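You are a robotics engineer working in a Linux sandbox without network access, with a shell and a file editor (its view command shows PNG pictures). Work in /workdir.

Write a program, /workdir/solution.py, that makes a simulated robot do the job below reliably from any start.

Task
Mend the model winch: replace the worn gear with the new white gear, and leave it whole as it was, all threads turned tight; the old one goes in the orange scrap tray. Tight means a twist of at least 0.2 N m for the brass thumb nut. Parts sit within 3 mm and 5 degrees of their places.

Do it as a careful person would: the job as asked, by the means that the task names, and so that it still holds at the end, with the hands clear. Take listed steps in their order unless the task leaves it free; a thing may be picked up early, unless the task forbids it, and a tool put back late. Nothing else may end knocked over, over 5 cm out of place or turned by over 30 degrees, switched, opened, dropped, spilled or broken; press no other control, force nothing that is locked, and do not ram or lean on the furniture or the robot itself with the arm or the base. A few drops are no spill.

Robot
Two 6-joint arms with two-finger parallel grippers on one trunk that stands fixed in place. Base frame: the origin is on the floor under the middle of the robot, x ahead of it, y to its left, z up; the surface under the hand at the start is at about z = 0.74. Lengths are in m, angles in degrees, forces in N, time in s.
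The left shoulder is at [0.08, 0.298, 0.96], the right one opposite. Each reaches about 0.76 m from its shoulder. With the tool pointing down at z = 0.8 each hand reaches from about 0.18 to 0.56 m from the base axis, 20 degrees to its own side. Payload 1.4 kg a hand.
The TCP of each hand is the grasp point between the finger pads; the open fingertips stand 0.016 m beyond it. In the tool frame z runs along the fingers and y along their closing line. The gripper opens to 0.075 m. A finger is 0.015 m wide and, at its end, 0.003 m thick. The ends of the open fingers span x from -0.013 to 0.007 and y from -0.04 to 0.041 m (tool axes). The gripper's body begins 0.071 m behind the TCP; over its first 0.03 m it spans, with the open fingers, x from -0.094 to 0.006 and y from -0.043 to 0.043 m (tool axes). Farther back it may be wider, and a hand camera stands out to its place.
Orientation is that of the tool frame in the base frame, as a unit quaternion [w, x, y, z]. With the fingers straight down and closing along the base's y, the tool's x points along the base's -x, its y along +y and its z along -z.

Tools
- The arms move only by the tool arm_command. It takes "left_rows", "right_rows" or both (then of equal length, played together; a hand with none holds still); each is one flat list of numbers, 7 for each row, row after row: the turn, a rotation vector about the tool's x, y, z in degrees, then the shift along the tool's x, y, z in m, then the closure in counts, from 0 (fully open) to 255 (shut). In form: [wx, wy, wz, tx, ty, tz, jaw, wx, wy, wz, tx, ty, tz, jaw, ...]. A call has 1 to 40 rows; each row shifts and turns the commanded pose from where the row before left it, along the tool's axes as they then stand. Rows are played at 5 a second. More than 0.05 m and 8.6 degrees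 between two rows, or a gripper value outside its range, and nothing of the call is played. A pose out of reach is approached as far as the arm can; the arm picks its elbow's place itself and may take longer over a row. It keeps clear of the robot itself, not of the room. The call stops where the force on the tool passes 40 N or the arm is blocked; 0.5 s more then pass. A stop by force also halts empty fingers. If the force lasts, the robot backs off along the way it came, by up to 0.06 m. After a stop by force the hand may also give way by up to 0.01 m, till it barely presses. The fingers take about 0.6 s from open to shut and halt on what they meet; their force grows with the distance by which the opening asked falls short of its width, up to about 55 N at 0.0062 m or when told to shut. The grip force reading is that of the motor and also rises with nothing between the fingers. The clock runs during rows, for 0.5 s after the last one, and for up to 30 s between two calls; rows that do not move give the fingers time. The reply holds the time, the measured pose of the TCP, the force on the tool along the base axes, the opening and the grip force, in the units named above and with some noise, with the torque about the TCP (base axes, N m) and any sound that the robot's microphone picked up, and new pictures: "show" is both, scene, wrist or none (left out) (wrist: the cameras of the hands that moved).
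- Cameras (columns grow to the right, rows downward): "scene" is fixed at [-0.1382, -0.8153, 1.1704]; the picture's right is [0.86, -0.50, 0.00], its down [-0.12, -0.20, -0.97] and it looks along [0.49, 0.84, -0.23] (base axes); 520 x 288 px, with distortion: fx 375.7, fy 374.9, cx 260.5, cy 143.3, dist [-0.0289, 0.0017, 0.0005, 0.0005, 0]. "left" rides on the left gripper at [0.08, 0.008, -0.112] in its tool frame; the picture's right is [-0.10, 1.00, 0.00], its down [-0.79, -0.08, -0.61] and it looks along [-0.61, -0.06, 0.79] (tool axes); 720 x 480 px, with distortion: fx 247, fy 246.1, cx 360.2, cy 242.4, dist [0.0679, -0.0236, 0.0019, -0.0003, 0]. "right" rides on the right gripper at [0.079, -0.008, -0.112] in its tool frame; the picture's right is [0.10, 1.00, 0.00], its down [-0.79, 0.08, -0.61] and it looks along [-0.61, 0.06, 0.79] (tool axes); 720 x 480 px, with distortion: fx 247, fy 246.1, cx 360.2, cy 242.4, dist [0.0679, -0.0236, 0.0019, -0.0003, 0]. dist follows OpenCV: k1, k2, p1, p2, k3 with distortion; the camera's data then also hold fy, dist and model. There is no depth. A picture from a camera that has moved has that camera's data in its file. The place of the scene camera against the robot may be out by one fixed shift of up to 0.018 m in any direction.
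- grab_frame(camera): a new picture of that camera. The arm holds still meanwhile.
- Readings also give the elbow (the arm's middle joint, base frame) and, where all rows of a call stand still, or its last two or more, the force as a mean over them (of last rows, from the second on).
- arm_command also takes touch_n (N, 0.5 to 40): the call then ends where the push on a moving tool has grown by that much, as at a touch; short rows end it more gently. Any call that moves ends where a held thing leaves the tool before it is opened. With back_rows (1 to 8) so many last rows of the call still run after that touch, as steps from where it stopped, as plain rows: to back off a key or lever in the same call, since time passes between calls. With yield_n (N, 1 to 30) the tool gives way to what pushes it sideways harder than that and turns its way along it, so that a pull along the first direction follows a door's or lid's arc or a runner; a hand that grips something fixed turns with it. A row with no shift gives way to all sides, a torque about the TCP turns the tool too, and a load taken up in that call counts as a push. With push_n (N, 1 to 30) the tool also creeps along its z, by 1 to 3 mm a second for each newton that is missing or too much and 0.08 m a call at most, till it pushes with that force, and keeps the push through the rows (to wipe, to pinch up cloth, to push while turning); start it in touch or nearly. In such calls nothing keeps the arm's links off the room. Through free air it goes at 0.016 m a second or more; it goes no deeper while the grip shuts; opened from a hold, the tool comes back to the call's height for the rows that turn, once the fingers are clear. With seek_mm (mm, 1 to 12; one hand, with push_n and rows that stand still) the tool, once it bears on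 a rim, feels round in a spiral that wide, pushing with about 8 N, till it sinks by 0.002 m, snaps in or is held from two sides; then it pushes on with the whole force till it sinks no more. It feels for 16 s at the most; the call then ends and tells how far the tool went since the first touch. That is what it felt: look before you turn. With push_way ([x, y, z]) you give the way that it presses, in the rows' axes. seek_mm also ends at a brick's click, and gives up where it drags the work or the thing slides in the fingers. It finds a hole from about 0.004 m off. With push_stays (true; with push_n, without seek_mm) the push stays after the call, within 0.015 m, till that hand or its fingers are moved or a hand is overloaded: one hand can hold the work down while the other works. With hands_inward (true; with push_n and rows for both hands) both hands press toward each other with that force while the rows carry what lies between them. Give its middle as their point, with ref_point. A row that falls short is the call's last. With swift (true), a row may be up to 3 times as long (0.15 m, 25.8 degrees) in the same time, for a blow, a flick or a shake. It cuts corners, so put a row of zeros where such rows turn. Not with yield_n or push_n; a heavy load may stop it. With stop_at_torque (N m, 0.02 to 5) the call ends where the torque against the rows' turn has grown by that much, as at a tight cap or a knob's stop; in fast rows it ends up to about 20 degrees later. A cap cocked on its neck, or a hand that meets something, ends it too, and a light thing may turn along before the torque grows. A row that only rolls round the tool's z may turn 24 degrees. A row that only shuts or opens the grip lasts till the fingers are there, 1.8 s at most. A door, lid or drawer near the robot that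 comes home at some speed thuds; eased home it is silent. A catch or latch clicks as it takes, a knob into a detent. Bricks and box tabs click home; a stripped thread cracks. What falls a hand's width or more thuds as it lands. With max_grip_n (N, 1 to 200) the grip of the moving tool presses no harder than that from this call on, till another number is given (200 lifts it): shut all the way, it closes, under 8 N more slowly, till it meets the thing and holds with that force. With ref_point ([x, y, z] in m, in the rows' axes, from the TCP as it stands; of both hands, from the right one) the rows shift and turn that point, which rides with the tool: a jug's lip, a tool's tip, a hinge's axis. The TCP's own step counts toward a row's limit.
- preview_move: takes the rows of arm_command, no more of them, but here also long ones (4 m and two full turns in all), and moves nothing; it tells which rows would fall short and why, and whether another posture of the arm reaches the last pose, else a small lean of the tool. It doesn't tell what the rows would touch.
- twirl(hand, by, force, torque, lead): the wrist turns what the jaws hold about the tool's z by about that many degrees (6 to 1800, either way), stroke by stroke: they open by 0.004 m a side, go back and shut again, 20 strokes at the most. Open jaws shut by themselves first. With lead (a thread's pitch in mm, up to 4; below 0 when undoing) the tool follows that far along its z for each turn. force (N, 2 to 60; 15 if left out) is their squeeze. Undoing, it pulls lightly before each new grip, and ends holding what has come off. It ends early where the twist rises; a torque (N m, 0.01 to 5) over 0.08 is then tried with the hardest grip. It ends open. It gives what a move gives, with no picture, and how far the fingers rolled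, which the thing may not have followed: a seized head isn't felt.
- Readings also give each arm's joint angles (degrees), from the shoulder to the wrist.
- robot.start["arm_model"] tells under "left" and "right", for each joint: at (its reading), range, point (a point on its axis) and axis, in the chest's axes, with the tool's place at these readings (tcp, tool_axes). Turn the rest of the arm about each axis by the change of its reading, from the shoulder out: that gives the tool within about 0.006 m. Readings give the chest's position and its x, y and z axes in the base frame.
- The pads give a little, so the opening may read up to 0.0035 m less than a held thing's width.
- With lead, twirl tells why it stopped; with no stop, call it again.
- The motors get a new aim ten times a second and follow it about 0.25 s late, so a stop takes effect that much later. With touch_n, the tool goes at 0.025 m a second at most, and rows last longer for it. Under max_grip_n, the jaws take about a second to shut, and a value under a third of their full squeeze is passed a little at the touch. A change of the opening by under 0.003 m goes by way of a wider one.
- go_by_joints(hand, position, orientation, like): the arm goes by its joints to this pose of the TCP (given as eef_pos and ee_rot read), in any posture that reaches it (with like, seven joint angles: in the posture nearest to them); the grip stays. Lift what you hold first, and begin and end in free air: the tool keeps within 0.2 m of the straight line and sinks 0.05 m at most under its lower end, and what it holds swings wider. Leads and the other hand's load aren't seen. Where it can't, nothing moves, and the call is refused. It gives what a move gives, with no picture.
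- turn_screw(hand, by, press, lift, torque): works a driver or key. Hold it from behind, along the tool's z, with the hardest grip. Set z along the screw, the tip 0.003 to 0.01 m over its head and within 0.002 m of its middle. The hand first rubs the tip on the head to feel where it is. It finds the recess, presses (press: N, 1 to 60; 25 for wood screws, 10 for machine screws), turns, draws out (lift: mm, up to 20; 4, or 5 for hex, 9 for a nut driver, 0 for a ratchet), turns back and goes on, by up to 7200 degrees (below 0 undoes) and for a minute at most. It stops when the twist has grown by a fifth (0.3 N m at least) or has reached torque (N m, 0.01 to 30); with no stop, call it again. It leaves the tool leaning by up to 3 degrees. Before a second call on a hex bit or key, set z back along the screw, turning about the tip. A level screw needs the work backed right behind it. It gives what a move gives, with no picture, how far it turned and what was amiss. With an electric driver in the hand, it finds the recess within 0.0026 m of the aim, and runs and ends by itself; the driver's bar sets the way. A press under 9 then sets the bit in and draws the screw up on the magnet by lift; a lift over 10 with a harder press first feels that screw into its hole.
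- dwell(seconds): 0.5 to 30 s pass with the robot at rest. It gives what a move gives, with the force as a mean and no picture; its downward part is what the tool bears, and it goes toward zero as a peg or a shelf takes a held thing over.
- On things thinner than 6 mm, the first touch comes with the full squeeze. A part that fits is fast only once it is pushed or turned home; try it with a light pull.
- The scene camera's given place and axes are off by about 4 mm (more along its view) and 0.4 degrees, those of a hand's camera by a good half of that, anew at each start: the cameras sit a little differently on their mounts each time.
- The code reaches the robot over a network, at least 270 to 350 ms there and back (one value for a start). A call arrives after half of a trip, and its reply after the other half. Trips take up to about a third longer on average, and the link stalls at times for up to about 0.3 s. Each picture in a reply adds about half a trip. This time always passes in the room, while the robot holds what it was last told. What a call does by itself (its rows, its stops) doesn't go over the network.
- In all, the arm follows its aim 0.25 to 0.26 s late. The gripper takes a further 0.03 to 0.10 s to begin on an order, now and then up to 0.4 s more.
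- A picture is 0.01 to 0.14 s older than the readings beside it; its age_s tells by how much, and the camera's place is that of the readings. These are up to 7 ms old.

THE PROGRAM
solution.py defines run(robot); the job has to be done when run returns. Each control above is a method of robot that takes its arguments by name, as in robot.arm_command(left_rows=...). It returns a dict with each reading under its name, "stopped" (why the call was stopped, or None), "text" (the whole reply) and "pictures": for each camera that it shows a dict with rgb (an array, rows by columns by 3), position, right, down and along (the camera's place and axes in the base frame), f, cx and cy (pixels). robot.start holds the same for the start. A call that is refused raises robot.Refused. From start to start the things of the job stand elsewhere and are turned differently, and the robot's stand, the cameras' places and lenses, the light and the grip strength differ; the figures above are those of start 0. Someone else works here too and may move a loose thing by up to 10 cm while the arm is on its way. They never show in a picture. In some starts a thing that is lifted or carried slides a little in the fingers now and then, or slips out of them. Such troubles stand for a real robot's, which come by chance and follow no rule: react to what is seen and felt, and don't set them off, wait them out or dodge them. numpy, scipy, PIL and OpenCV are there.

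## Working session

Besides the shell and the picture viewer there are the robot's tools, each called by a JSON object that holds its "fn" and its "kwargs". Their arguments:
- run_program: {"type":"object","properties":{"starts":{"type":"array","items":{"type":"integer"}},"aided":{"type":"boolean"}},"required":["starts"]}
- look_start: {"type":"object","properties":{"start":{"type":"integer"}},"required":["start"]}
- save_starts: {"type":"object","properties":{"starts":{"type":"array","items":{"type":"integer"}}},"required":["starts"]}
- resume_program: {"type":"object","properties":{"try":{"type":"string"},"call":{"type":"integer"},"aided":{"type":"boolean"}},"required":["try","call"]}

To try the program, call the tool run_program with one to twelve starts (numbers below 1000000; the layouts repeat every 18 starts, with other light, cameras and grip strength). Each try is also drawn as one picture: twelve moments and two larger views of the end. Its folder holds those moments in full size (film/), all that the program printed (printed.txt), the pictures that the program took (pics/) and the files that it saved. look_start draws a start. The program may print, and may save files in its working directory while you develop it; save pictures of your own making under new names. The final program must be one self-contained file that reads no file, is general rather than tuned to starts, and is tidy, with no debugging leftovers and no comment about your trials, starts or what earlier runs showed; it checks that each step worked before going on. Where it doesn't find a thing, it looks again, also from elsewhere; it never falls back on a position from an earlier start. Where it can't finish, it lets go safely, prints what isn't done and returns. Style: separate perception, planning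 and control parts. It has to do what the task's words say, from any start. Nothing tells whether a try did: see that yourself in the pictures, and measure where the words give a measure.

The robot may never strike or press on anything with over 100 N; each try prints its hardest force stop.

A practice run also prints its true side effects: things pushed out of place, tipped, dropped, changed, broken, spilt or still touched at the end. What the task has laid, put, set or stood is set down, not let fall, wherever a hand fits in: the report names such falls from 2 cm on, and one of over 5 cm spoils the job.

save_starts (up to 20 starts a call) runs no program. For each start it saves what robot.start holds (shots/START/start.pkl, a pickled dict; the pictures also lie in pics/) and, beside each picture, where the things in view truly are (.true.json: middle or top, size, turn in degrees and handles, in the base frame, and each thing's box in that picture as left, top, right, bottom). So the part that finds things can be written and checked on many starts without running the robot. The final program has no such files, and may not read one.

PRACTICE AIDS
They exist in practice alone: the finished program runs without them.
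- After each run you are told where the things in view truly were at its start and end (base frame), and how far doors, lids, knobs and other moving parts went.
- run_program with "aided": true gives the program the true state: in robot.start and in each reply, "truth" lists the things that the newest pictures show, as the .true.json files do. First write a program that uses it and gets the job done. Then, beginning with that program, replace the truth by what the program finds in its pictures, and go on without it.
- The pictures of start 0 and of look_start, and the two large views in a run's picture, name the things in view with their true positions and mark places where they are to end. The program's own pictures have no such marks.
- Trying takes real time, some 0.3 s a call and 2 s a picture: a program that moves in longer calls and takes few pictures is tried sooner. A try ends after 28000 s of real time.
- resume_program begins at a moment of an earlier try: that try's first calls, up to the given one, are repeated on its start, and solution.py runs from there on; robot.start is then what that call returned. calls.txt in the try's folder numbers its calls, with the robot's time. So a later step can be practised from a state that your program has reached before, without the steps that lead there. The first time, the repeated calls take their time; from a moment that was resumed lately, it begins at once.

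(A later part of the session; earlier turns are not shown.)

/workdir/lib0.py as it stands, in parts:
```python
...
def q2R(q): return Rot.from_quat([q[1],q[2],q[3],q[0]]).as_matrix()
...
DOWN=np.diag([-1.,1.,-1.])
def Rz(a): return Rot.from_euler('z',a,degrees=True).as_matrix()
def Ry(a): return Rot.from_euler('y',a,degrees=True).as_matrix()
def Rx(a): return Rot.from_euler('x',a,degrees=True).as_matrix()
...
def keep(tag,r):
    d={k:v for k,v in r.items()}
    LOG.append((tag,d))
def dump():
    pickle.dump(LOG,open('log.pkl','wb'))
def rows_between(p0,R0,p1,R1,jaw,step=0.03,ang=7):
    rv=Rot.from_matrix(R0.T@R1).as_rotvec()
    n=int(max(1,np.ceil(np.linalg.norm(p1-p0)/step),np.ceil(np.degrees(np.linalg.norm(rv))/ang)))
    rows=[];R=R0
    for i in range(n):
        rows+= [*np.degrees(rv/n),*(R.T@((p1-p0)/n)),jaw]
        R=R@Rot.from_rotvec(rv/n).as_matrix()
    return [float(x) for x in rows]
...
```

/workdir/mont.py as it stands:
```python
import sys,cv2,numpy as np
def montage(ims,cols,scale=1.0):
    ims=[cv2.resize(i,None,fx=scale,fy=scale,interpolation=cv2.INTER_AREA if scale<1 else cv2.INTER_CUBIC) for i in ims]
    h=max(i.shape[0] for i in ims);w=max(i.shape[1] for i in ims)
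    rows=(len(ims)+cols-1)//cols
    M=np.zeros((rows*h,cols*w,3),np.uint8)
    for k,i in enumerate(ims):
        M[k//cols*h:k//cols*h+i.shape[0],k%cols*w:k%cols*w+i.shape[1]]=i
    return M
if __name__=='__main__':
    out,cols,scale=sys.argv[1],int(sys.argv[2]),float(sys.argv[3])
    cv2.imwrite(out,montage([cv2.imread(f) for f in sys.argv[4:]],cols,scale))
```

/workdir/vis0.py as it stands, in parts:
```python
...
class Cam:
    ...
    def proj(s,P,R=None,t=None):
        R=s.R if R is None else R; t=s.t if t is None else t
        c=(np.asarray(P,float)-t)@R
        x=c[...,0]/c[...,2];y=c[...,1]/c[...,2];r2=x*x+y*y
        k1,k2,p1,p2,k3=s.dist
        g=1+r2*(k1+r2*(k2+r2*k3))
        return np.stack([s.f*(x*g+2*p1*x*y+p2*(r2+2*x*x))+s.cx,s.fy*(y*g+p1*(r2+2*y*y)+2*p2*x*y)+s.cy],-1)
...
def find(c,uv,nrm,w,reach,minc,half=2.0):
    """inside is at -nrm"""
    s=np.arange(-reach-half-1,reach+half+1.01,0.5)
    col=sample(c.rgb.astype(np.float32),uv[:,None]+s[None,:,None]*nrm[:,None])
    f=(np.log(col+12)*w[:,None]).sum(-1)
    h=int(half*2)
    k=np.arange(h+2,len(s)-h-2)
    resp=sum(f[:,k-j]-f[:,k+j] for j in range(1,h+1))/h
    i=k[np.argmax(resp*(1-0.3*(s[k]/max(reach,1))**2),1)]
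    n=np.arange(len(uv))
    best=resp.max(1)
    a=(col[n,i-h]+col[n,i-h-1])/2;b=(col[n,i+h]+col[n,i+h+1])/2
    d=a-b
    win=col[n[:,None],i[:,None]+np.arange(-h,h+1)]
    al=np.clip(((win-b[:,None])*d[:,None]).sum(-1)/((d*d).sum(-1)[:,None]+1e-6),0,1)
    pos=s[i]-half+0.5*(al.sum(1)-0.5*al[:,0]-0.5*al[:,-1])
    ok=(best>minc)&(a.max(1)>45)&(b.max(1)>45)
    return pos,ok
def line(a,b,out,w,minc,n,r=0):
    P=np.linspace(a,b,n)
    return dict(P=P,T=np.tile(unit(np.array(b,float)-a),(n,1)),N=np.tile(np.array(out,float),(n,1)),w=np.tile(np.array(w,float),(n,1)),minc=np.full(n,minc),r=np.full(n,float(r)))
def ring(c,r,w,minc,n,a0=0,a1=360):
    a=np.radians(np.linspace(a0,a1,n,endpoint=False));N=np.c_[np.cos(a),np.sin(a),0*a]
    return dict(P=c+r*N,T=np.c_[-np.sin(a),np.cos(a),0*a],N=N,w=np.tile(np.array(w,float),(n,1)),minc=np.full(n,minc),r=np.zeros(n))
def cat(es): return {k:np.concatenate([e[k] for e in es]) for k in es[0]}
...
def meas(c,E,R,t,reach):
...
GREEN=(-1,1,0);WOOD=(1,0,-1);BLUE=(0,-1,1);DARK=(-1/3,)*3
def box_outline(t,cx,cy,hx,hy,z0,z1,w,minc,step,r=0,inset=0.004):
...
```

View /workdir/v/m1.png

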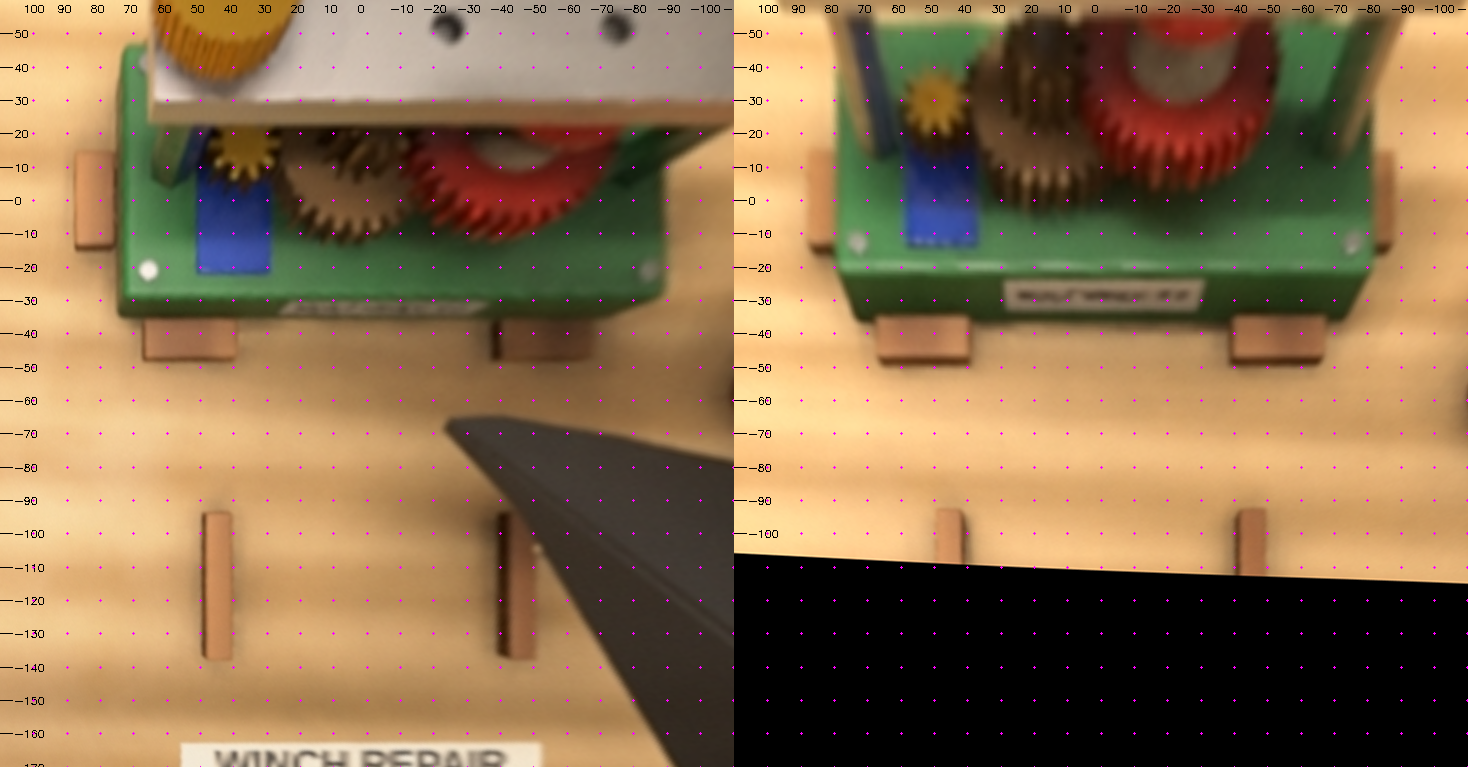

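```bash
cd /workdir; cat lib0.py > solution.py; cat >> solution.py <<'E'
def run(robot):
    r=robot.start; keep('start',r)
    O=[np.array(t['centre']) for t in r['truth'] if t['name']=='winch housing'][0]; O[2]=0.753
    p=np.array(r['left_eef_pos']);R=DOWN
    def go(p1,R1,tag,jaw=0,**k):
        nonlocal p,R
        p1=O+np.array(p1,float)
        rows=rows_between(p,R,p1,R1,jaw)+[0,0,0,0,0,0,jaw]
        r=robot.arm_command(left_rows=rows,show='wrist',**k)
        p,R=p1,R1
        r['cmd']=(p1,R1)
        keep(tag,r)
        print(tag,np.round((np.array(r['left_eef_pos'])-p1)*1e3,1),r['left_joint angles'],r['stopped'])
        return r
    go([-0.08,0.05,0.2],DOWN,'a')
    go([-0.08,0.0,0.135],DOWN,'a')
    c=np.array([0,0.03,0.135])
    go(c,DOWN,'b')
    for d in ([.01,0,0],[0,0,0],[-.01,0,0],[0,0,0],[0,.01,0],[0,0,0],[0,-.01,0],[0,0,0],[0,0,.012],[0,0,0],[0,0,-.008],[0,0,0]):
        go(c+d,DOWN,'b')
    for a in (30,60,90,60,30,0,-30,-60,-90,-120,-90,-45,0):
        go(c,Rz(a)@DOWN,'r')
    go([0,-.062,.135],DOWN,'c')
    go([0,-.062,.135],Rz(-70)@DOWN,'c')
    go([0,.062,.135],DOWN,'c')
    go([0,0,.135],Ry(-15)@DOWN,'t')
    go([0,0,.135],Rx(15)@DOWN,'t')
    go([0,0,.135],Rx(-15)@DOWN,'t')
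    go([-.115,0,.10],DOWN,'d')
    go([-.115,0,.05],DOWN,'d')
    go([-.08,.13,.05],DOWN,'d')
    go([0,.15,.05],DOWN,'d')
    go([0,.15,.15],DOWN,'d')
    dump()
E
```

```text
(no output)
```

{"fn": "run_program", "kwargs": {"starts": [8,11], "aided": true}}

```text
start 8: the program ran to its end; ended at 79 s after 39 calls; force stops 0; side effects: none; picture: runs/004_start8/film.png
truly, at the start (base frame, m): white gear middle [0.505, 0.039, 0.765], turned 19.0 degrees; winch drum middle [0.43, 0.068, 0.798], turned -90.0 degrees; bearing bar middle [0.43, 0.085, 0.823], turned -90.0 degrees; brass thumb nut middle [0.43, 0.147, 0.834], turned -90.0 degrees; brass thumb nut middle [0.43, 0.023, 0.834], turned -90.0 degrees; worn gear middle [0.43, 0.101, 0.789], turned -90.0 degrees; orange scrap tray top [0.449, -0.093, 0.757], turned -107.0 degrees; winch housing middle [0.43, 0.085, 0.796], turned -90.0 degrees; winch repair board middle [0.39, 0.085, 0.75], turned -90.0 degrees; orange scrap tray middle [0.449, -0.093, 0.763], turned -107.0 degrees; winch leaflet middle [0.678, 0.241, 0.873], turned -96.0 degrees; folded club t-shirt middle [0.39, -0.313, 0.771], turned -89.0 degrees; folded club t-shirt middle [0.398, -0.308, 0.75], turned -91.0 degrees
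truly, at the end (base frame, m): white gear middle [0.505, 0.039, 0.765], turned 19.0 degrees; winch drum middle [0.43, 0.068, 0.798], turned -90.0 degrees; bearing bar middle [0.43, 0.085, 0.823], turned -90.0 degrees; brass thumb nut middle [0.43, 0.147, 0.834], turned -90.0 degrees; brass thumb nut middle [0.43, 0.023, 0.834], turned -90.0 degrees; worn gear middle [0.43, 0.101, 0.789], turned -90.0 degrees; orange scrap tray top [0.449, -0.093, 0.757], turned -107.0 degrees; winch housing middle [0.43, 0.085, 0.796], turned -90.0 degrees; winch repair board middle [0.39, 0.085, 0.75], turned -90.0 degrees; winch leaflet middle [0.678, 0.241, 0.873], turned -96.0 degrees; orange scrap tray middle [0.449, -0.093, 0.763], turned -107.0 degrees; folded club t-shirt middle [0.39, -0.313, 0.771], turned -89.0 degrees; folded club t-shirt middle [0.398, -0.308, 0.75], turned -91.0 degrees
.1] None
a [0.2 1.4 3.2] [32.6, 29.7, 0.0, 87.3, 62.9, 90.1, 32.5] None
b [-0.1 -3.   2. ] [24.5, 43.5, 0.0, 65.0, 71.1, 90.2, 24.6] None
b [-0.4 -1.6  0.7] [23.8, 46.0, 0.0, 60.9, 72.9, 90.2, 23.9] None
b [-0.6  1.9 -2.9] [24.0, 44.2, 0.0, 65.2, 71.3, 90.2, 24.0] None
b [-0.5  0.9 -2. ] [24.6, 41.7, 0.0, 69.2, 69.7, 90.2, 24.5] None
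b [ 0.  -1.3  2.7] [24.3, 43.1, 0.0, 65.5, 70.8, 90.2, 24.3] None
b [-1.2 -1.  -1.9] [23.1, 43.0, 0.0, 66.9, 70.6, 90.2, 23.3] None
b [0.2 1.  1. ] [24.0, 43.3, 0.0, 65.6, 70.9, 90.2, 24.0] None
b [1.3 1.1 0.8] [25.1, 44.6, 0.0, 63.3, 71.7, 90.2, 24.9] None
b [-2.2  0.3 -4.1] [24.3, 44.1, 0.0, 65.5, 71.2, 90.2, 24.3] None
b [-0.9 -1.1 -4.6] [24.4, 43.9, 0.0, 63.1, 73.4, 90.2, 24.3] None
b [-0.8 -1.   1.1] [24.3, 43.8, 0.0, 64.7, 71.7, 90.2, 24.3] None
b [ 0.2 -1.5  2.8] [24.3, 43.9, 0.0, 66.1, 70.0, 90.2, 24.3] None
b [-0.1 -0.5 -0.9] [24.2, 43.9, 0.0, 65.1, 71.1, 90.2, 24.3] None
r [-0.9  0.6 -3.6] [21.9, 40.3, 0.0, 71.7, 68.3, 90.3, 51.5] None
r [-0.8 -0.6 -2.8] [20.8, 35.4, 0.0, 79.7, 65.4, 90.4, 80.5] None
r [ 0.   0.9 -2.7] [20.9, 30.4, 0.0, 87.6, 62.6, 90.4, 110.9] None
r [ 0.  -0.1  1.8] [20.7, 34.3, 0.0, 80.4, 64.9, 90.4, 81.1] None
r [0.6 0.8 0.5] [21.8, 39.5, 0.0, 72.1, 68.0, 90.4, 52.1] None
r [0.8 1.3 0.6] [24.0, 43.2, 0.0, 65.8, 70.7, 90.4, 24.5] None
r [0.3 1.8 1. ] [26.7, 44.5, 0.0, 63.5, 71.8, 90.3, -2.9] None
r [ 1.   2.3 -2.9] [29.4, 43.5, 0.0, 66.3, 70.6, 90.3, -30.2] None
r [-0.5  2.1 -2.2] [31.7, 39.2, 0.0, 73.5, 67.8, 90.4, -57.9] None
r [ 1.2  2.6 -2.8] [32.5, 34.5, 0.0, 81.3, 65.0, 90.5, -87.2] None
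r [-0.9 -1.2  0.6] [32.1, 38.5, 0.0, 73.9, 67.4, 90.4, -58.4] None
r [-0.2 -0.3  0.3] [28.5, 44.1, 0.0, 64.3, 71.4, 90.4, -17.0] None
r [-1.2  0.7 -3.6] [24.3, 44.1, 0.0, 65.4, 71.1, 90.5, 24.0] None
c [1.6 2.4 0.5] [33.6, 59.3, 0.0, 36.5, 83.8, 90.3, 33.4] None
c [ 0.7  0.6 -4.3] [39.5, 62.4, 0.0, 32.1, 86.2, 90.3, -29.9] None
c [-1.5  1.8 -2.7] [20.3, 40.7, 0.0, 71.0, 68.9, 90.4, 20.1] None
t [-0.6  1.1 -2.8] [30.1, 33.4, 0.0, 82.1, 52.1, 97.3, 28.7] None
t [-0.4  2.2  0.2] [31.7, 56.8, 0.0, 42.7, 87.5, 102.7, 32.5] None
t [-1.8  2.  -2.8] [22.6, 40.0, 0.0, 73.4, 60.8, 76.6, 23.3] None
d [-0.3  1.5 -3.1] [35.5, 26.4, 0.0, 102.3, 51.1, 89.9, 35.3] None
d [1.7 0.4 0.9] [35.5, 31.2, 0.0, 106.6, 41.3, 89.9, 35.4] None
d [-0.9  3.3 -1.4] [13.8, 27.2, 0.0, 113.8, 38.7, 90.2, 14.1] None
d [ 0.4  1.5 -1.3] [8.8, 40.5, 0.0, 91.2, 47.2, 90.2, 9.0] None
d [-2.7  3.4 -6.9] [8.6, 33.5, 0.0, 80.1, 66.0, 90.3, 8.7] None

start 11: the program ran to its end; ended at 75 s after 39 calls; force stops 0; side effects: none; picture: runs/004_start11/film.png
truly, at the start (base frame, m): white gear middle [0.28, 0.086, 0.765], turned 68.0 degrees; winch drum middle [0.38, 0.069, 0.798], turned -90.0 degrees; bearing bar middle [0.38, 0.085, 0.823], turned -90.0 degrees; brass thumb nut middle [0.38, 0.147, 0.834], turned -90.0 degrees; brass thumb nut middle [0.38, 0.023, 0.834], turned -90.0 degrees; worn gear middle [0.38, 0.102, 0.789], turned -90.0 degrees; orange scrap tray top [0.357, -0.048, 0.757], turned -177.0 degrees; winch housing middle [0.38, 0.085, 0.796], turned -90.0 degrees; winch repair board middle [0.34, 0.085, 0.75], turned -90.0 degrees; orange scrap tray middle [0.357, -0.048, 0.763], turned -177.0 degrees; folded club t-shirt middle [0.34, -0.313, 0.771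], turned -89.0 degrees; folded club t-shirt middle [0.348, -0.308, 0.75], turned -91.0 degrees; winch leaflet middle [0.668, 0.269, 0.873], turned -78.0 degrees
truly, at the end (base frame, m): white gear middle [0.28, 0.086, 0.765], turned 68.0 degrees; winch drum middle [0.38, 0.069, 0.798], turned -90.0 degrees; bearing bar middle [0.38, 0.085, 0.823], turned -90.0 degrees; brass thumb nut middle [0.38, 0.147, 0.834], turned -90.0 degrees; brass thumb nut middle [0.38, 0.023, 0.834], turned -90.0 degrees; worn gear middle [0.38, 0.102, 0.789], turned -90.0 degrees; orange scrap tray top [0.357, -0.048, 0.757], turned -177.0 degrees; winch repair board middle [0.34, 0.085, 0.75], turned -90.0 degrees; winch housing middle [0.38, 0.085, 0.796], turned -90.0 degrees; orange scrap tray middle [0.357, -0.048, 0.763], turned -177.0 degrees; folded club t-shirt middle [0.34, -0.313, 0.771], turned -89.0 degrees; folded club t-shirt middle [0.348, -0.308, 0.75], turned -91.0 degrees; winch leaflet middle [0.668, 0.269, 0.873], turned -78.0 degrees
8.4, 89.5, 37.0] None
b [-0.4 -2.   1.3] [27.0, 31.9, 0.0, 84.2, 63.1, 89.5, 27.2] None
b [-0.3 -2.8  0.6] [26.5, 34.1, 0.0, 80.9, 64.3, 89.5, 26.6] None
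b [-0.4 -0.1 -2.7] [26.8, 33.1, 0.0, 83.6, 63.8, 89.5, 26.9] None
b [-0.5  0.3 -1. ] [27.4, 30.9, 0.0, 86.6, 62.9, 89.5, 27.5] None
b [-1.1 -2.2  1.9] [27.1, 31.9, 0.0, 84.2, 63.4, 89.5, 27.2] None
b [-0.8 -1.6 -1.3] [25.7, 31.8, 0.0, 85.1, 63.3, 89.5, 25.9] None
b [1.1 0.2 2.1] [26.7, 32.0, 0.0, 83.9, 63.4, 89.5, 26.7] None
b [ 1.6 -0.5  1.6] [28.0, 33.2, 0.0, 82.1, 64.0, 89.5, 28.0] None
b [-1.4 -1.9 -2.7] [27.1, 33.0, 0.0, 83.7, 63.7, 89.5, 27.2] None
b [-1.4 -2.2 -3.6] [27.1, 32.2, 0.0, 82.2, 65.7, 89.5, 27.2] None
b [-0.7 -1.7  1.6] [27.0, 32.3, 0.0, 83.7, 63.8, 89.5, 27.1] None
b [-0.3 -1.8  3.1] [27.0, 32.5, 0.0, 84.8, 62.2, 89.5, 27.1] None
b [-0.5 -1.2 -1.4] [27.0, 32.5, 0.0, 84.1, 63.2, 89.5, 27.1] None
r [-0.6 -1.1 -1.4] [24.5, 29.7, 0.0, 88.5, 62.2, 89.5, 54.4] None
r [-1.  -0.9 -1.4] [23.2, 25.0, 0.0, 95.5, 59.8, 89.5, 83.2] None
r [ 0.1 -0.1 -0.9] [23.6, 20.2, 0.0, 102.3, 57.6, 89.6, 113.6] None
r [-0.7 -1.8  0.6] [23.4, 24.5, 0.0, 95.7, 59.6, 89.6, 83.5] None
r [ 1.  -0.5  0.8] [24.3, 28.9, 0.0, 89.1, 61.5, 89.5, 54.6] None
r [ 1.  -0.2  0.7] [26.7, 32.1, 0.0, 84.1, 63.2, 89.6, 27.3] None
r [ 1.  -0.9  0.7] [29.9, 33.4, 0.0, 82.0, 64.1, 89.7, 0.3] None
r [ 0.9 -0.4 -1.8] [32.9, 33.0, 0.0, 83.4, 63.8, 89.6, -26.7] None
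r [ 0.5  0.2 -1.6] [35.3, 29.5, 0.0, 88.7, 61.9, 89.6, -54.2] None
r [-0.1  0.7 -2. ] [36.6, 25.0, 0.0, 95.5, 59.8, 89.6, -83.1] None
r [-1.1 -2.7  1.1] [35.9, 28.7, 0.0, 89.1, 61.6, 89.6, -54.8] None
r [-0.5 -0.9  0.9] [31.6, 32.9, 0.0, 82.8, 63.8, 89.5, -13.5] None
r [-0.6 -1.8 -0.9] [27.1, 32.7, 0.0, 83.7, 63.6, 89.6, 26.8] None
c [ 0.9 -0.3  3.3] [37.1, 44.0, 0.0, 63.9, 71.3, 89.5, 37.1] None
c [ 0.9 -0.6  1.8] [40.0, 47.3, 0.0, 58.5, 73.7, 89.5, 6.1] None
c [-72.6 -24.8  -0.4] [28.0, 14.5, 0.0, 109.6, 56.1, 89.6, 63.4] None
t [-36.5 -11.8   1.8] [38.5, 20.9, 0.0, 99.2, 55.5, 103.9, 73.7] None
t [-35.9 -12.9   1.3] [34.4, 38.8, 0.0, 74.8, 79.9, 94.8, 70.7] None
t [-36.6 -13.9  -0.8] [29.8, 14.8, 0.0, 111.2, 40.3, 83.9, 66.6] None
d [ 12.3 -61.8  12.2] [44.0, 19.1, 0.0, 109.3, 46.6, 88.4, 79.7] None
d [ 14.6 -65.2  13.6] [44.2, 25.3, 0.0, 113.0, 36.9, 88.4, 79.9] None
d [-70.  -69.2  -0.8] [30.9, 6.6, 0.0, 142.7, 27.0, 88.4, 66.8] None
d [-95.1 -26.   -1.5] [12.3, 11.8, 0.0, 136.6, 28.0, 87.1, 48.2] None
d [-99.8 -20.   -3.5] [11.2, -1.6, 0.0, 125.0, 53.6, 87.1, 47.1] None
```

```bash
cd /workdir; python3 - <<'E'
from vis0 import *
L=pickle.load(open('runs/004_start11/log.pkl','rb'))
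for i in (29,30,31):
    t=L[i][1]['text'];print(i,L[i][1]['time_s'],L[i][1]['left_ee_rot'],[l for l in t.split('\n') if not l.startswith(('left_','right_','chest'))])
L8=pickle.load(open('runs/004_start8/log.pkl','rb'))
ims=[L8[i][1]['pictures']['left']['rgb'][...,::-1] for i in (2,18,24,36)]+[L[i][1]['pictures']['left']['rgb'][...,::-1] for i in (3,30)]
cv2.imwrite('v/m1.png',montage(ims,2))
E
```

```text
29 53.5 [0.003, 0.0, 1.0, -0.008] ['time_s: 53.5', "left joints allow a turn about the tool's z of: [30.0, -80.0]"]
30 55.8 [0.002, 0.292, 0.956, -0.006] ['time_s: 55.8', 'left hand out of reach, approached as far as the arm can: row 6 (row 6: the arm would meet the other arm; short by 0.0 m and 4.0 degrees)', "left joints allow a turn about the tool's z of: [0.0, -110.0]"]
31 59.2 [-0.003, -0.304, 0.953, -0.001] ['time_s: 59.2', "left joints allow a turn about the tool's z of: [190.0, -50.0]"]
```

View /workdir/v/m1.png

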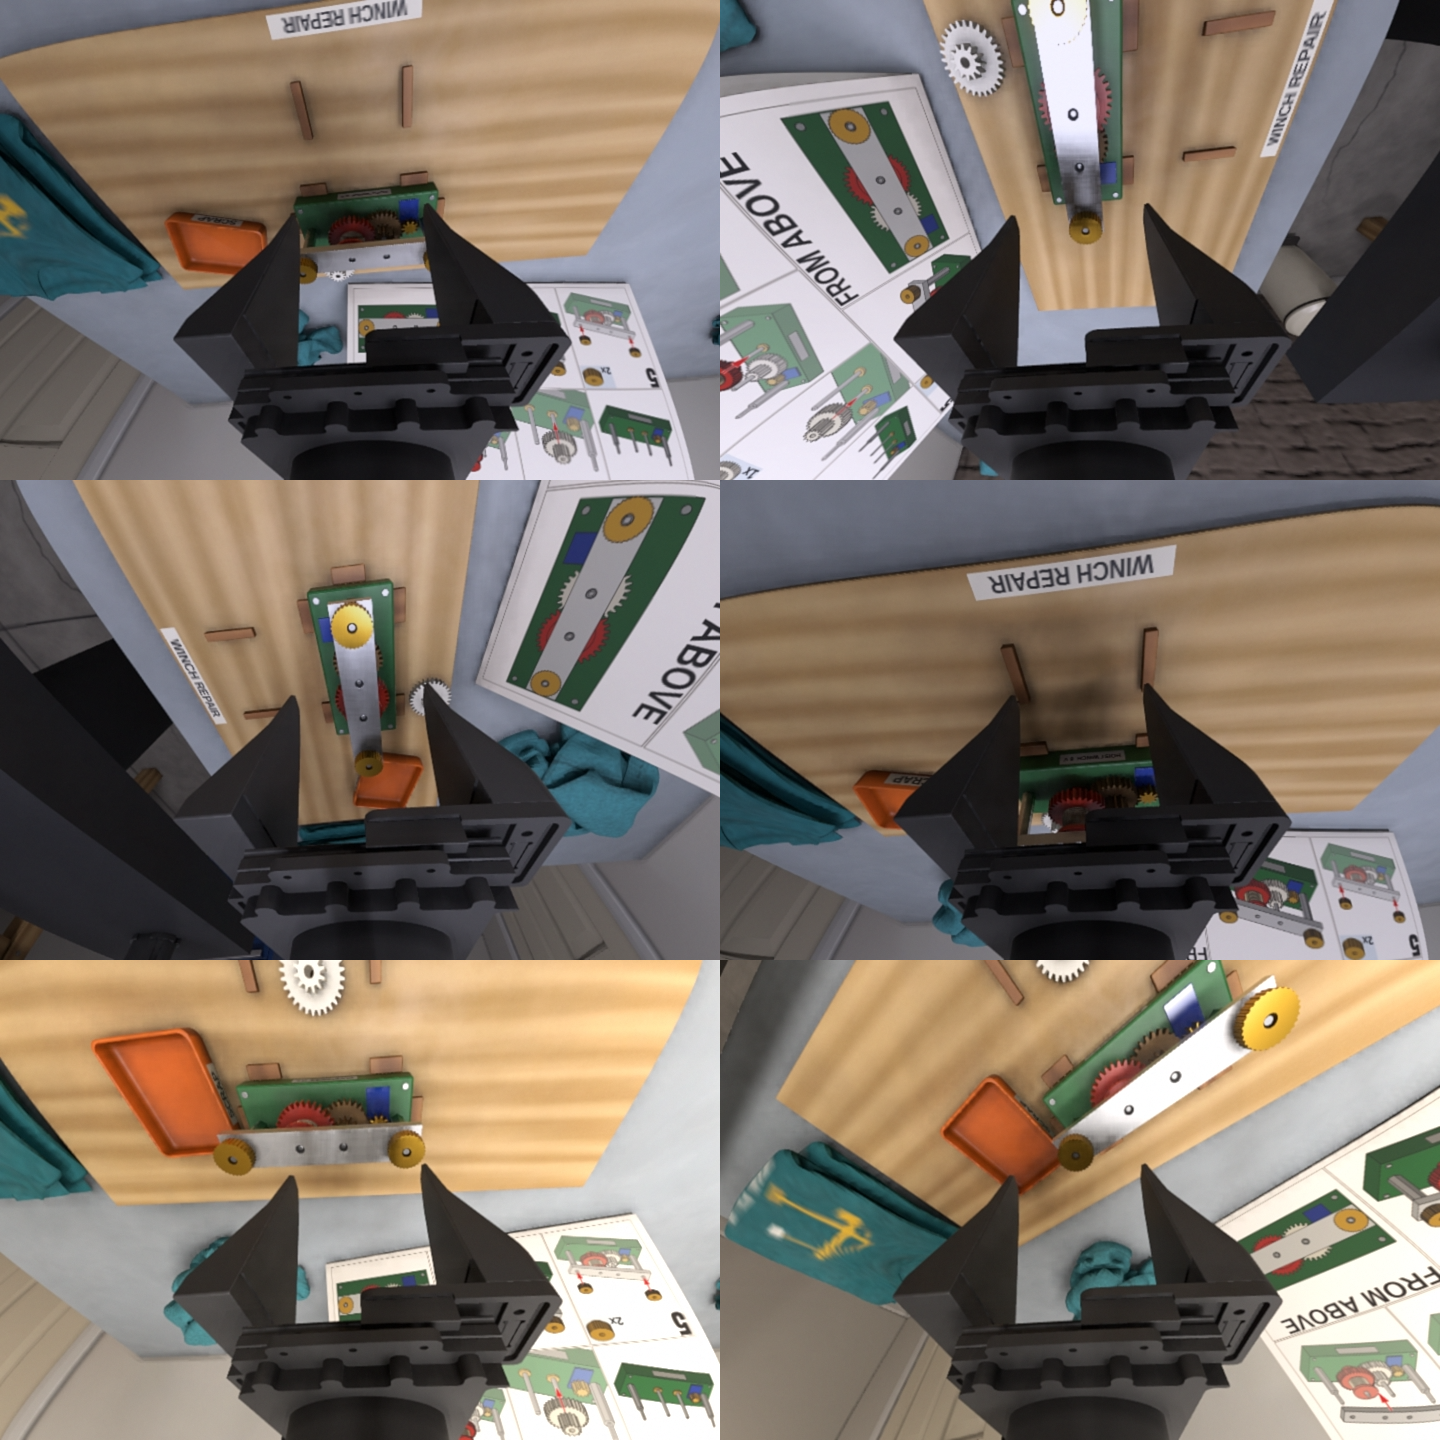

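```bash
cd /workdir; python3 - <<'E'
from vis0 import *
ims=[]
for s in (0,8,11):
    d=pickle.load(open(f'shots/{s}/start.pkl','rb'))
    for h in ('left','right'):
        c=Cam(d['pictures'][h]);R=q2R(d[h+'_ee_rot']);p=np.array(d[h+'_eef_pos'])
        print(s,h,(R.T@(c.t-p)*1e3).round(1),np.degrees(Rot.from_matrix(R.T@c.R).as_rotvec()).round(1),c.f,c.cx,c.cy,c.dist,d[h+'_finger_gap'])
        if s==11:
            # view on tool plane x=0.006
            res=.0002;ys=np.arange(-.09,.09,res);zs=np.arange(.03,-.09,-res)
            P=np.stack([np.full((len(zs),len(ys)),.006),*np.meshgrid(ys,zs)],-1)@R.T+p
            uv=c.proj(P).astype(np.float32)
            im=cv2.remap(c.rgb,uv[...,0],uv[...,1],cv2.INTER_CUBIC)[...,::-1].copy()
            im=(255*(im/255)**.6).astype(np.uint8)
            for z in range(-80,30,10):
                v=int(round((30-z)/.2));cv2.putText(im,str(z),(0,v+4),0,.35,(0,0,255))
                for y in range(-80,90,10):
                    u=int(round((y+90)/.2));cv2.circle(im,(u,v),1,(255,0,255),-1)
                    if z==20: cv2.putText(im,str(y),(u-8,12),0,.35,(0,0,255))
            ims.append(im)
cv2.imwrite('v/m1.png',montage(ims,1))
E
```

```text
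0 left [  79.4    7.5 -111.9] [-28.5 -31.3  91.8] 247.0 360.2 242.4 [ 0.0679 -0.0236  0.0019 -0.0003  0.    ] 0.0751
0 right [  79.5   -8.2 -111.7] [-30.7 -27.6  81.2] 247.0 360.2 242.4 [ 0.0679 -0.0236  0.0019 -0.0003  0.    ] 0.075
8 left [  79.2    7.3 -111.9] [-28.5 -31.4  91.8] 247.0 360.2 242.4 [ 0.0679 -0.0236  0.0019 -0.0003  0.    ] 0.0751
8 right [  79.6   -7.8 -111.6] [-30.6 -27.9  81.2] 247.0 360.2 242.4 [ 0.0679 -0.0236  0.0019 -0.0003  0.    ] 0.0753
11 left [  79.6    8.2 -112. ] [-28.4 -31.4  91.8] 247.0 360.2 242.4 [ 0.0679 -0.0236  0.0019 -0.0003  0.    ] 0.0749
11 right [  79.2   -7.7 -112. ] [-30.6 -27.8  81. ] 247.0 360.2 242.4 [ 0.0679 -0.0236  0.0019 -0.0003  0.    ] 0.0751
```

View /workdir/v/m1.png

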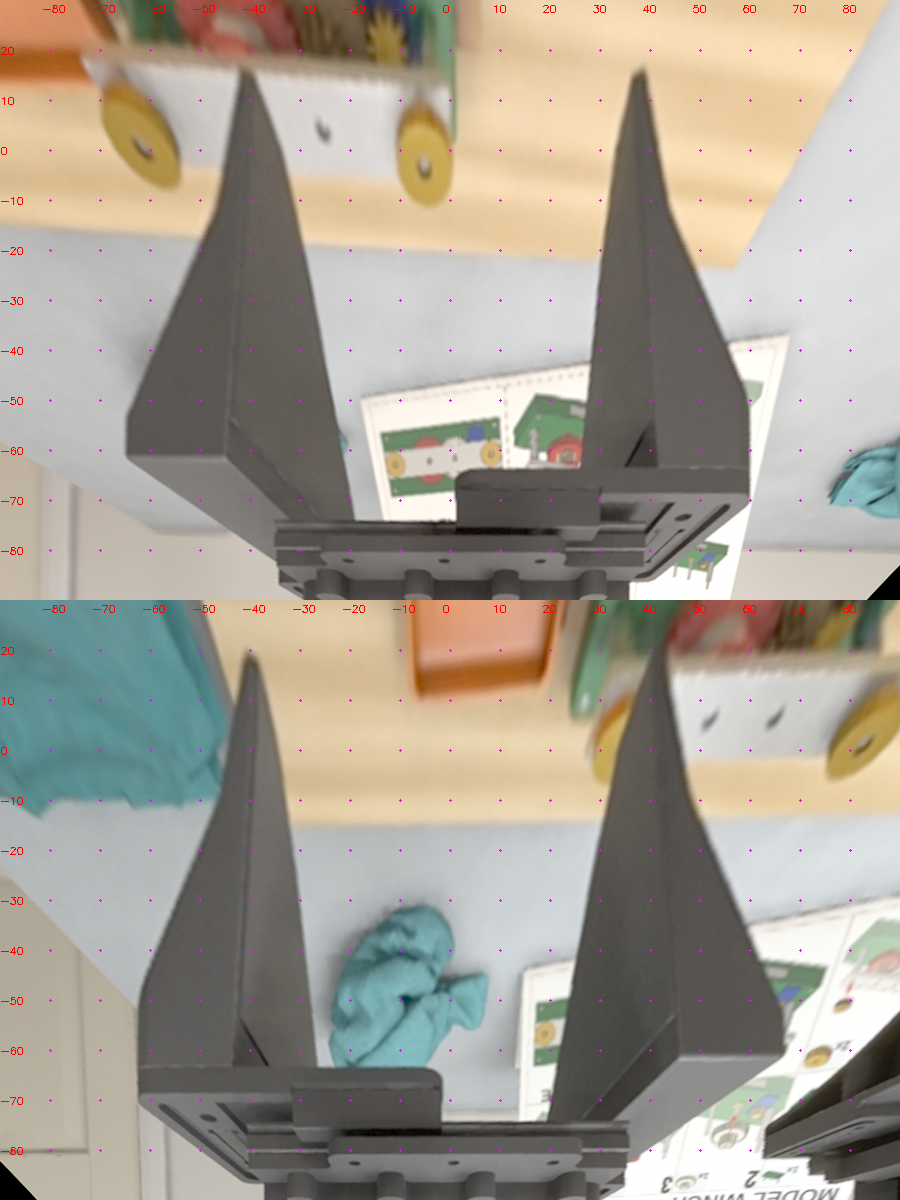

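```bash
cd /workdir; cat > vis1.py <<'E'
from vis0 import *
def solid(c,hx,hy,r,z0,z1): return (np.array(c,float),hx,hy,r,z0,z1)
def hidden(P,t,solids,margin=0.0012):
    d=t-P;out=np.zeros(len(P),bool)
    for c,hx,hy,r,z0,z1 in solids:
        lo=np.clip((z0-margin-P[:,2])/d[:,2],0,1);hi=np.clip((z1+margin-P[:,2])/d[:,2],0,1)
        s=lo[:,None]+(hi-lo)[:,None]*np.linspace(0,1,9)
        q=np.abs(P[:,None,:2]+s[...,None]*d[:,None,:2]-c)-[hx,hy]
        out|=(np.linalg.norm(np.maximum(q,0),axis=-1)<r+margin).any(1)&(hi>lo)&(P[:,2]<z1-1e-4)
    return out
def finger_mask(c,r,hand):
    R=q2R(r[hand+'_ee_rot']);p=np.array(r[hand+'_eef_pos']);g=r[hand+'_finger_gap']/2
    m=np.zeros((480,720),np.uint8)
    for sg in (-1,1):
        for poly in ([(.007,0,.016),(.007,.003,.016),(-.008,0,.016),(.007,.008,-.012),(.007,.028,-.05),(.007,.028,-.065),(-.05,0,-.04)],[(.007,.028,-.06),(.007,-g,-.063),(.007,-g,-.11),(.007,.03,-.11)]):
            P=np.array(poly)+[0,g,0];P[:,1]*=sg
            uv=c.proj(P@R.T+p)
            cv2.fillConvexPoly(m,cv2.convexHull(np.round(uv).astype(np.int32)),1)
    m[335:]=1
    return cv2.dilate(m,np.ones((13,13),np.uint8))>0
G0=dict(hx=.035,hy=.075,hz=.022,hr=.002,sx=.028,sy=.068,sz=.0227,sr=.0025,ux=-.0283,uy0=.035,uy1=.055,uz=.0222,kx=.0473,ky0=.039,ky1=.066,kz=.005,ex=.014,ey=.0873,
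 rx0=-.137,rx1=-.093,ry=.045,rw=.004,rz=.006,lx0=-.177,lx1=-.163,ly=.055,bx=-.04,bhx=.14,bhy=.28,bz=-.013,ay=.0165,ar=.0028,nr=.0032,fy=.028,fz0=.006,fz1=.018,ox=0,oy=0)
NG=tuple(-x for x in GREEN);RAIL=(0.2,-1,0.2)
def side(t,cx,cy,hx,hy,z0,z1,w,minc,step,sides,inset=.002,sil=True):
    es=box_outline(t,cx,cy,hx,hy,z0 if sil else z1,z1,w,minc,step,0,inset)
    return [es[i] for i in sides]
def winch(t,g,state=5):
    es=[];tags=[]
    def add(tag,l):
        for e in l: e['tag']=np.array([tag]*len(e['P']));es.append(e)
    hs=box_outline(t,0,0,g['hx'],g['hy'],0,g['hz'],GREEN,.25,.003,g['hr'],.006)
    add('house',[e for e in hs if e['P'][0,2]>.01])
    for a in (-1,1):
        for b in (-1,1): add('screw',[ring([a*g['sx'],b*g['sy'],g['sz']],g['sr'],NG,.15,10)])
    z=g['uz']
    add('blue',[line([g['ux'],g['uy0']+.002,z],[g['ux'],g['uy1']-.002,z],[-1,0,0],BLUE,.25,8),line([g['ux']+.002,g['uy0'],z],[-.008,g['uy0'],z],[0,-1,0],BLUE,.25,8),line([g['ux']+.002,g['uy1'],z],[-.008,g['uy1'],z],[0,1,0],BLUE,.25,8)])
    for b in (-1,1):
        add('rail',side(t,(g['rx0']+g['rx1'])/2,b*g['ry'],(g['rx1']-g['rx0'])/2,g['rw'],0,g['rz'],RAIL,.08,.004,range(4)))
        add('block',side(t,-g['kx']+.006,b*(g['ky0']+g['ky1'])/2,.006,(g['ky1']-g['ky0'])/2,0,g['kz'],RAIL,.08,.004,(1,2,3),.003))
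    add('label',side(t,(g['lx0']+g['lx1'])/2,0,(g['lx1']-g['lx0'])/2,g['ly'],0,0,(-1,0,1),.2,.006,(0,2,3)))
    add('board',box_outline(t,g['bx'],0,g['bhx'],g['bhy'],g['bz'],0,WOOD,.25,.01,0,.01))
    sol=[solid((0,0),.033,.073,.002,0,.0215),solid((0,.045),0,0,.011,.022,.035)]+[solid((0,b*.062),0,0,.0065,.022,.066) for b in (-1,1)]
    sol+=[solid((0,.0165),0,0,.021,.024,.036),solid((0,.0165),0,0,.011,.024,.048),solid((0,-.0165),0,0,.024,.034,.048),solid((0,-.0165),0,0,.016,.03,.065)]
    sol+=[solid((0,0),.014,.074,0.0001,.066,.0739)]+[solid((0,b*.062),0,0,.013,.074,.0879) for b in (-1,1)]
    for b in (-1,1):
        add('hole',[ring([0,b*g['ay'],.074],g['ar'],DARK,.2,12)])
        add('nut',[ring([0,b*.062,.088],g['nr'],DARK,.2,12)])
    E=cat(es)
    for k in ('rail','block','label','board'): E['P'][E['tag']==k,:2]+=[g['ox'],g['oy']]
    return E,sol
def meas2(c,E,sol,R,t,reach,mask):
    P,m,nr,ok=meas(c,E,R,t,reach)
    uv=np.clip(np.round(np.nan_to_num(m)).astype(int),0,[719,479])
    hid=hidden(P,t,sol[1:]);hid|=hidden(P,t,sol[:1])&(E['tag']!='house')
    return P,m,nr,ok&~hid&~mask[uv[:,1],uv[:,0]]
def track2(c,model,R,t,reaches,mask):
    for reach in reaches:
        E,sol=model(t)
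        P,m,nr,ok=meas2(c,E,sol,R,t,reach,mask)
        if reach>4: ok&=~np.isin(E['tag'],['screw','hole','nut'])
        piv=np.array([0,0,0.05])
        def mv(x): 
            dR=Rot.from_rotvec(x[:3]).as_matrix();return dR@R,dR@(t-piv)+piv+x[3:]
        def res(x):
            return np.r_[((c.proj(P[ok],*mv(x))-m[ok])*nr[ok]).sum(1),x[:3]/0.05,x[3:]/0.01]
        x=least_squares(res,np.zeros(6),loss='cauchy',f_scale=max(0.4,reach/6),x_scale=[1,1,1,.2,.2,.2]).x
        e=res(x)[:-6]
        R,t=mv(x)
    return R,t,dict(E=E,ok=ok,m=m,nr=nr,e=e)
E
sed -i 's/ok=(best>minc)&(a.max(1)>45)&(b.max(1)>45)/ok=(best>minc)/' vis0.py
cat > tr1.py <<'E'
from vis1 import *
import sys
for run in ('004_start8','004_start11'):
    L=pickle.load(open(f'runs/{run}/log.pkl','rb'))
    O=[np.array(t['centre']) for t in L[0][1]['truth'] if t['name']=='winch housing'][0]; O[2]=0.753
    dR=np.eye(3);dt=np.zeros(3);out=[];ims=[]
    for k,(tag,r) in enumerate(L):
        c=Cam(r['pictures']['left']);mask=finger_mask(c,r,'left');p=np.array(r['left_eef_pos'])
        R,t,I=track2(c,lambda t:winch(t,G0),dR@c.R,dR@(c.t-p)+p+dt-O,[30,24,16,10,6,3,2,2] if k==0 else [12,8,5,3,2,2],mask)
        dR=R@c.R.T;dt=t+O-dR@(c.t-p)-p
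        e=I['e'];out.append((R,t))
        print(k,tag,len(e),(np.abs(e)<.7).sum(),np.median(np.abs(e)).round(2),(dt*1e3).round(1),np.degrees(Rot.from_matrix(dR).as_rotvec()).round(1))
        im=c.rgb[...,::-1].copy();im[mask]//=2
        for p,x in zip(I['m'][I['ok']],e): cv2.circle(im,tuple(np.round(p).astype(int)),1,(255,255,0) if abs(x)<.7 else (0,0,255),-1)
        if k in (2,3,18,24): ims.append(im)
    cv2.imwrite(f'v/{run}.png',montage(ims,2))
    pickle.dump(out,open(f'poses{run}.pkl','wb'))
E
time python3 tr1.py
```

```text
0 start 284 235 0.28 [ 0.2  1.9 -1.3] [ 0.8 -2.2 -0.9]
1 a 279 231 0.25 [ 0.5 -0.1 -1.5] [ 0.6 -2.3 -0.8]
2 a 208 155 0.25 [ 0.6 -1.2 -2.3] [ 0.5 -2.3 -0.9]
3 b 196 175 0.17 [ 0.1 -2.  -2.1] [ 0.7 -2.5 -0.9]
4 b 187 165 0.15 [ 0.6 -1.8 -2. ] [ 0.7 -2.5 -0.8]
5 b 198 169 0.21 [ 0.4 -0.4 -3.1] [ 0.7 -2.3 -0.7]
6 b 202 179 0.17 [ 0.7 -0.2 -2.6] [ 0.7 -2.3 -0.8]
7 b 196 176 0.16 [-0.  -2.3 -2.3] [ 0.7 -2.5 -1. ]
8 b 198 174 0.2 [-0.1 -1.7 -2.4] [ 0.7 -2.3 -0.9]
9 b 193 173 0.21 [ 1.  -0.3 -2. ] [ 0.7 -2.4 -0.7]
10 b 195 176 0.18 [ 0.6 -0.7 -2.4] [ 0.7 -2.5 -0.7]
11 b 203 175 0.2 [-0.1 -2.1 -2.6] [ 0.7 -2.3 -1. ]
12 b 204 176 0.16 [ 0.2 -1.7 -2.5] [ 0.7 -2.5 -0.9]
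13 b 199 173 0.2 [ 0.  -1.5 -2.2] [ 0.7 -2.4 -0.9]
14 b 197 174 0.17 [-0.2 -1.7 -2.1] [ 0.7 -2.4 -0.9]
15 b 198 172 0.15 [ 0.2 -2.4 -2.2] [ 0.7 -2.4 -1. ]
16 r 187 156 0.18 [-0.8 -1.5 -2.3] [ 1.  -2.2 -0.9]
17 r 204 165 0.27 [-1.2 -0.9 -1.8] [ 0.9 -2.1 -0.8]
18 r 299 239 0.22 [-1.2 -0.  -1.6] [ 1.  -2.  -0.7]
19 r 196 153 0.22 [-0.8 -0.5 -1.5] [ 0.9 -2.1 -0.7]
20 r 186 155 0.2 [ 0.2  0.3 -2.1] [ 1.  -2.3 -0.5]
21 r 194 174 0.2 [ 0.7 -0.3 -2.2] [ 0.8 -2.4 -0.7]
22 r 209 164 0.25 [ 2.3 -0.9 -1.7] [ 0.7 -2.  -0.8]
23 r 301 243 0.28 [ 1.1 -2.3 -2.2] [ 0.5 -2.3 -0.9]
24 r 283 233 0.25 [ 0.6 -3.5 -0.7] [ 0.7 -2.3 -0.6]
25 r 189 159 0.22 [ 0.5 -3.9  0.4] [ 0.6 -2.2 -0.7]
26 r 286 247 0.28 [-0.  -5.2 -0.5] [ 0.7 -2.2 -1. ]
27 r 219 170 0.27 [ 0.2 -3.4 -2. ] [ 0.3 -2.5 -1.2]
28 r 198 173 0.17 [-0.1 -1.7 -2.6] [ 0.7 -2.3 -1. ]
29 c 182 156 0.24 [ 1.4 -1.6 -3.3] [ 0.5 -2.5 -0.7]
30 c 230 184 0.28 [ 0.9 -3.3 -3.9] [ 0.2 -2.1 -0.8]
31 c 197 162 0.17 [ 0.1 -1.  -2.3] [ 0.8 -2.4 -1. ]
32 t 200 179 0.16 [ 0.1 -1.1 -0.3] [ 0.7 -2.3 -0.6]
33 t 190 166 0.24 [ 1.1 -2.1 -2.9] [ 0.4 -2.5 -0.8]
34 t 188 165 0.18 [-0.  -1.4 -3.6] [ 0.8 -2.5 -0.9]
35 d 195 153 0.29 [-0.4 -0.5 -2.3] [ 0.4 -2.2 -0.9]
36 d 115 99 0.16 [-0.6 -0.8 -2.4] [ 0.4 -2.2 -0.9]
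37 d 108 90 0.21 [ 1.8  0.9 -1.4] [ 1.  -2.3 -1.1]
38 d 117 94 0.23 [ 1.1  0.2 -1.1] [ 1.  -2.1 -1. ]
39 d 206 187 0.18 [ 0.7  0.7 -1.6] [ 1.  -2.2 -0.9]
0 start 301 261 0.25 [-0.8  3.9  0.7] [0.  0.5 2.3]
1 a 297 249 0.26 [-0.7  3.9  0.7] [0.2 0.6 2.3]
2 a 227 175 0.26 [0.1 4.3 0.4] [0.3 0.6 2.3]
3 b 202 177 0.19 [-0.4  1.6 -0.1] [0.1 0.3 2.1]
4 b 193 166 0.19 [-0.8  1.7 -0.3] [0.1 0.4 2.2]
5 b 204 179 0.19 [-0.3  3.7 -0.5] [0.2 0.5 2.4]
6 b 206 182 0.24 [-0.3  4.  -0.1] [0.2 0.5 2.4]
7 b 202 172 0.19 [-1.   2.  -0.2] [0.1 0.4 2.1]
8 b 202 176 0.18 [-1.1  2.1 -0.3] [0.2 0.5 2.2]
9 b 199 176 0.2 [ 0.   3.7 -0.2] [0.1 0.4 2.4]
10 b 201 180 0.19 [ 0.   3.9 -0.3] [0.2 0.4 2.4]
11 b 202 175 0.22 [-1.2  1.9 -0.5] [0.2 0.4 2.2]
12 b 205 169 0.23 [-0.9  1.9 -0.7] [0.1 0.4 2.1]
13 b 205 175 0.2 [-1.2  2.1  0. ] [0.2 0.5 2.1]
14 b 201 171 0.2 [-1.1  2.7  0.1] [0.2 0.5 2.2]
15 b 202 173 0.16 [-0.7  2.  -0.3] [0.2 0.4 2.1]
16 r 197 155 0.21 [-1.   1.8 -0.6] [0.4 0.5 2.2]
17 r 227 182 0.34 [-0.4  2.5 -0.6] [0.3 0.5 2.3]
18 r 287 222 0.23 [-0.1  3.8 -1.1] [0.4 0.6 2.3]
19 r 224 189 0.3 [ 0.2  2.6 -0.7] [0.3 0.3 2.4]
20 r 196 156 0.21 [ 0.2  3.2 -0.2] [0.3 0.4 2.5]
21 r 201 178 0.2 [ 0.   3.7 -0. ] [0.1 0.4 2.4]
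22 r 217 170 0.32 [0.5 3.7 0. ] [0.2 0.9 2.3]
23 r 305 254 0.2 [ 0.3  4.2 -0.4] [0.1 0.6 2.3]
24 r 283 250 0.24 [-0.2  3.9 -0.3] [0.6 0.9 2.5]
25 r 175 150 0.24 [-0.5  3.7 -0.3] [0.7 0.9 2.4]
26 r 280 250 0.24 [-0.5  3.6  0.1] [0.6 0.9 2.2]
27 r 224 165 0.29 [-0.8  2.6 -0.1] [-0.1  0.6  2. ]
28 r 208 172 0.21 [-1.1  1.9 -0.3] [0.2 0.6 2.1]
29 c 184 157 0.26 [ 0.1  3.5 -0.8] [0.3 0.4 2.4]
30 c 172 134 0.3 [-0.3  3.6 -0.3] [0.4 0.6 2.4]
31 c 240 189 0.26 [-1.4  2.8  0. ] [0.3 0.3 2.1]
32 t 222 203 0.22 [-1.   4.  -0.8] [-0.1  0.   2.3]
33 t 235 189 0.27 [ 0.4  1.7 -0.7] [ 0.7 -0.4  2.3]
34 t 207 149 0.23 [-2.3  3.1 -1.1] [0.1 0.8 2.1]
35 d 201 162 0.21 [ 0.1  5.1 -1. ] [0.4 0.5 2.3]
36 d 145 118 0.21 [ 0.4  5.4 -1.2] [0.3 0.6 2.3]
37 d 133 104 0.22 [-0.9  4.1 -0.4] [0.1 0.5 2.1]
38 d 133 117 0.25 [-0.   2.9 -0.1] [-0.1  0.6  2.1]
39 d 217 187 0.21 [-1.3  2.7 -0.2] [-0.1  0.4  2.2]
real	0m6.356s
user	0m6.419s
sys	0m0.132s
```

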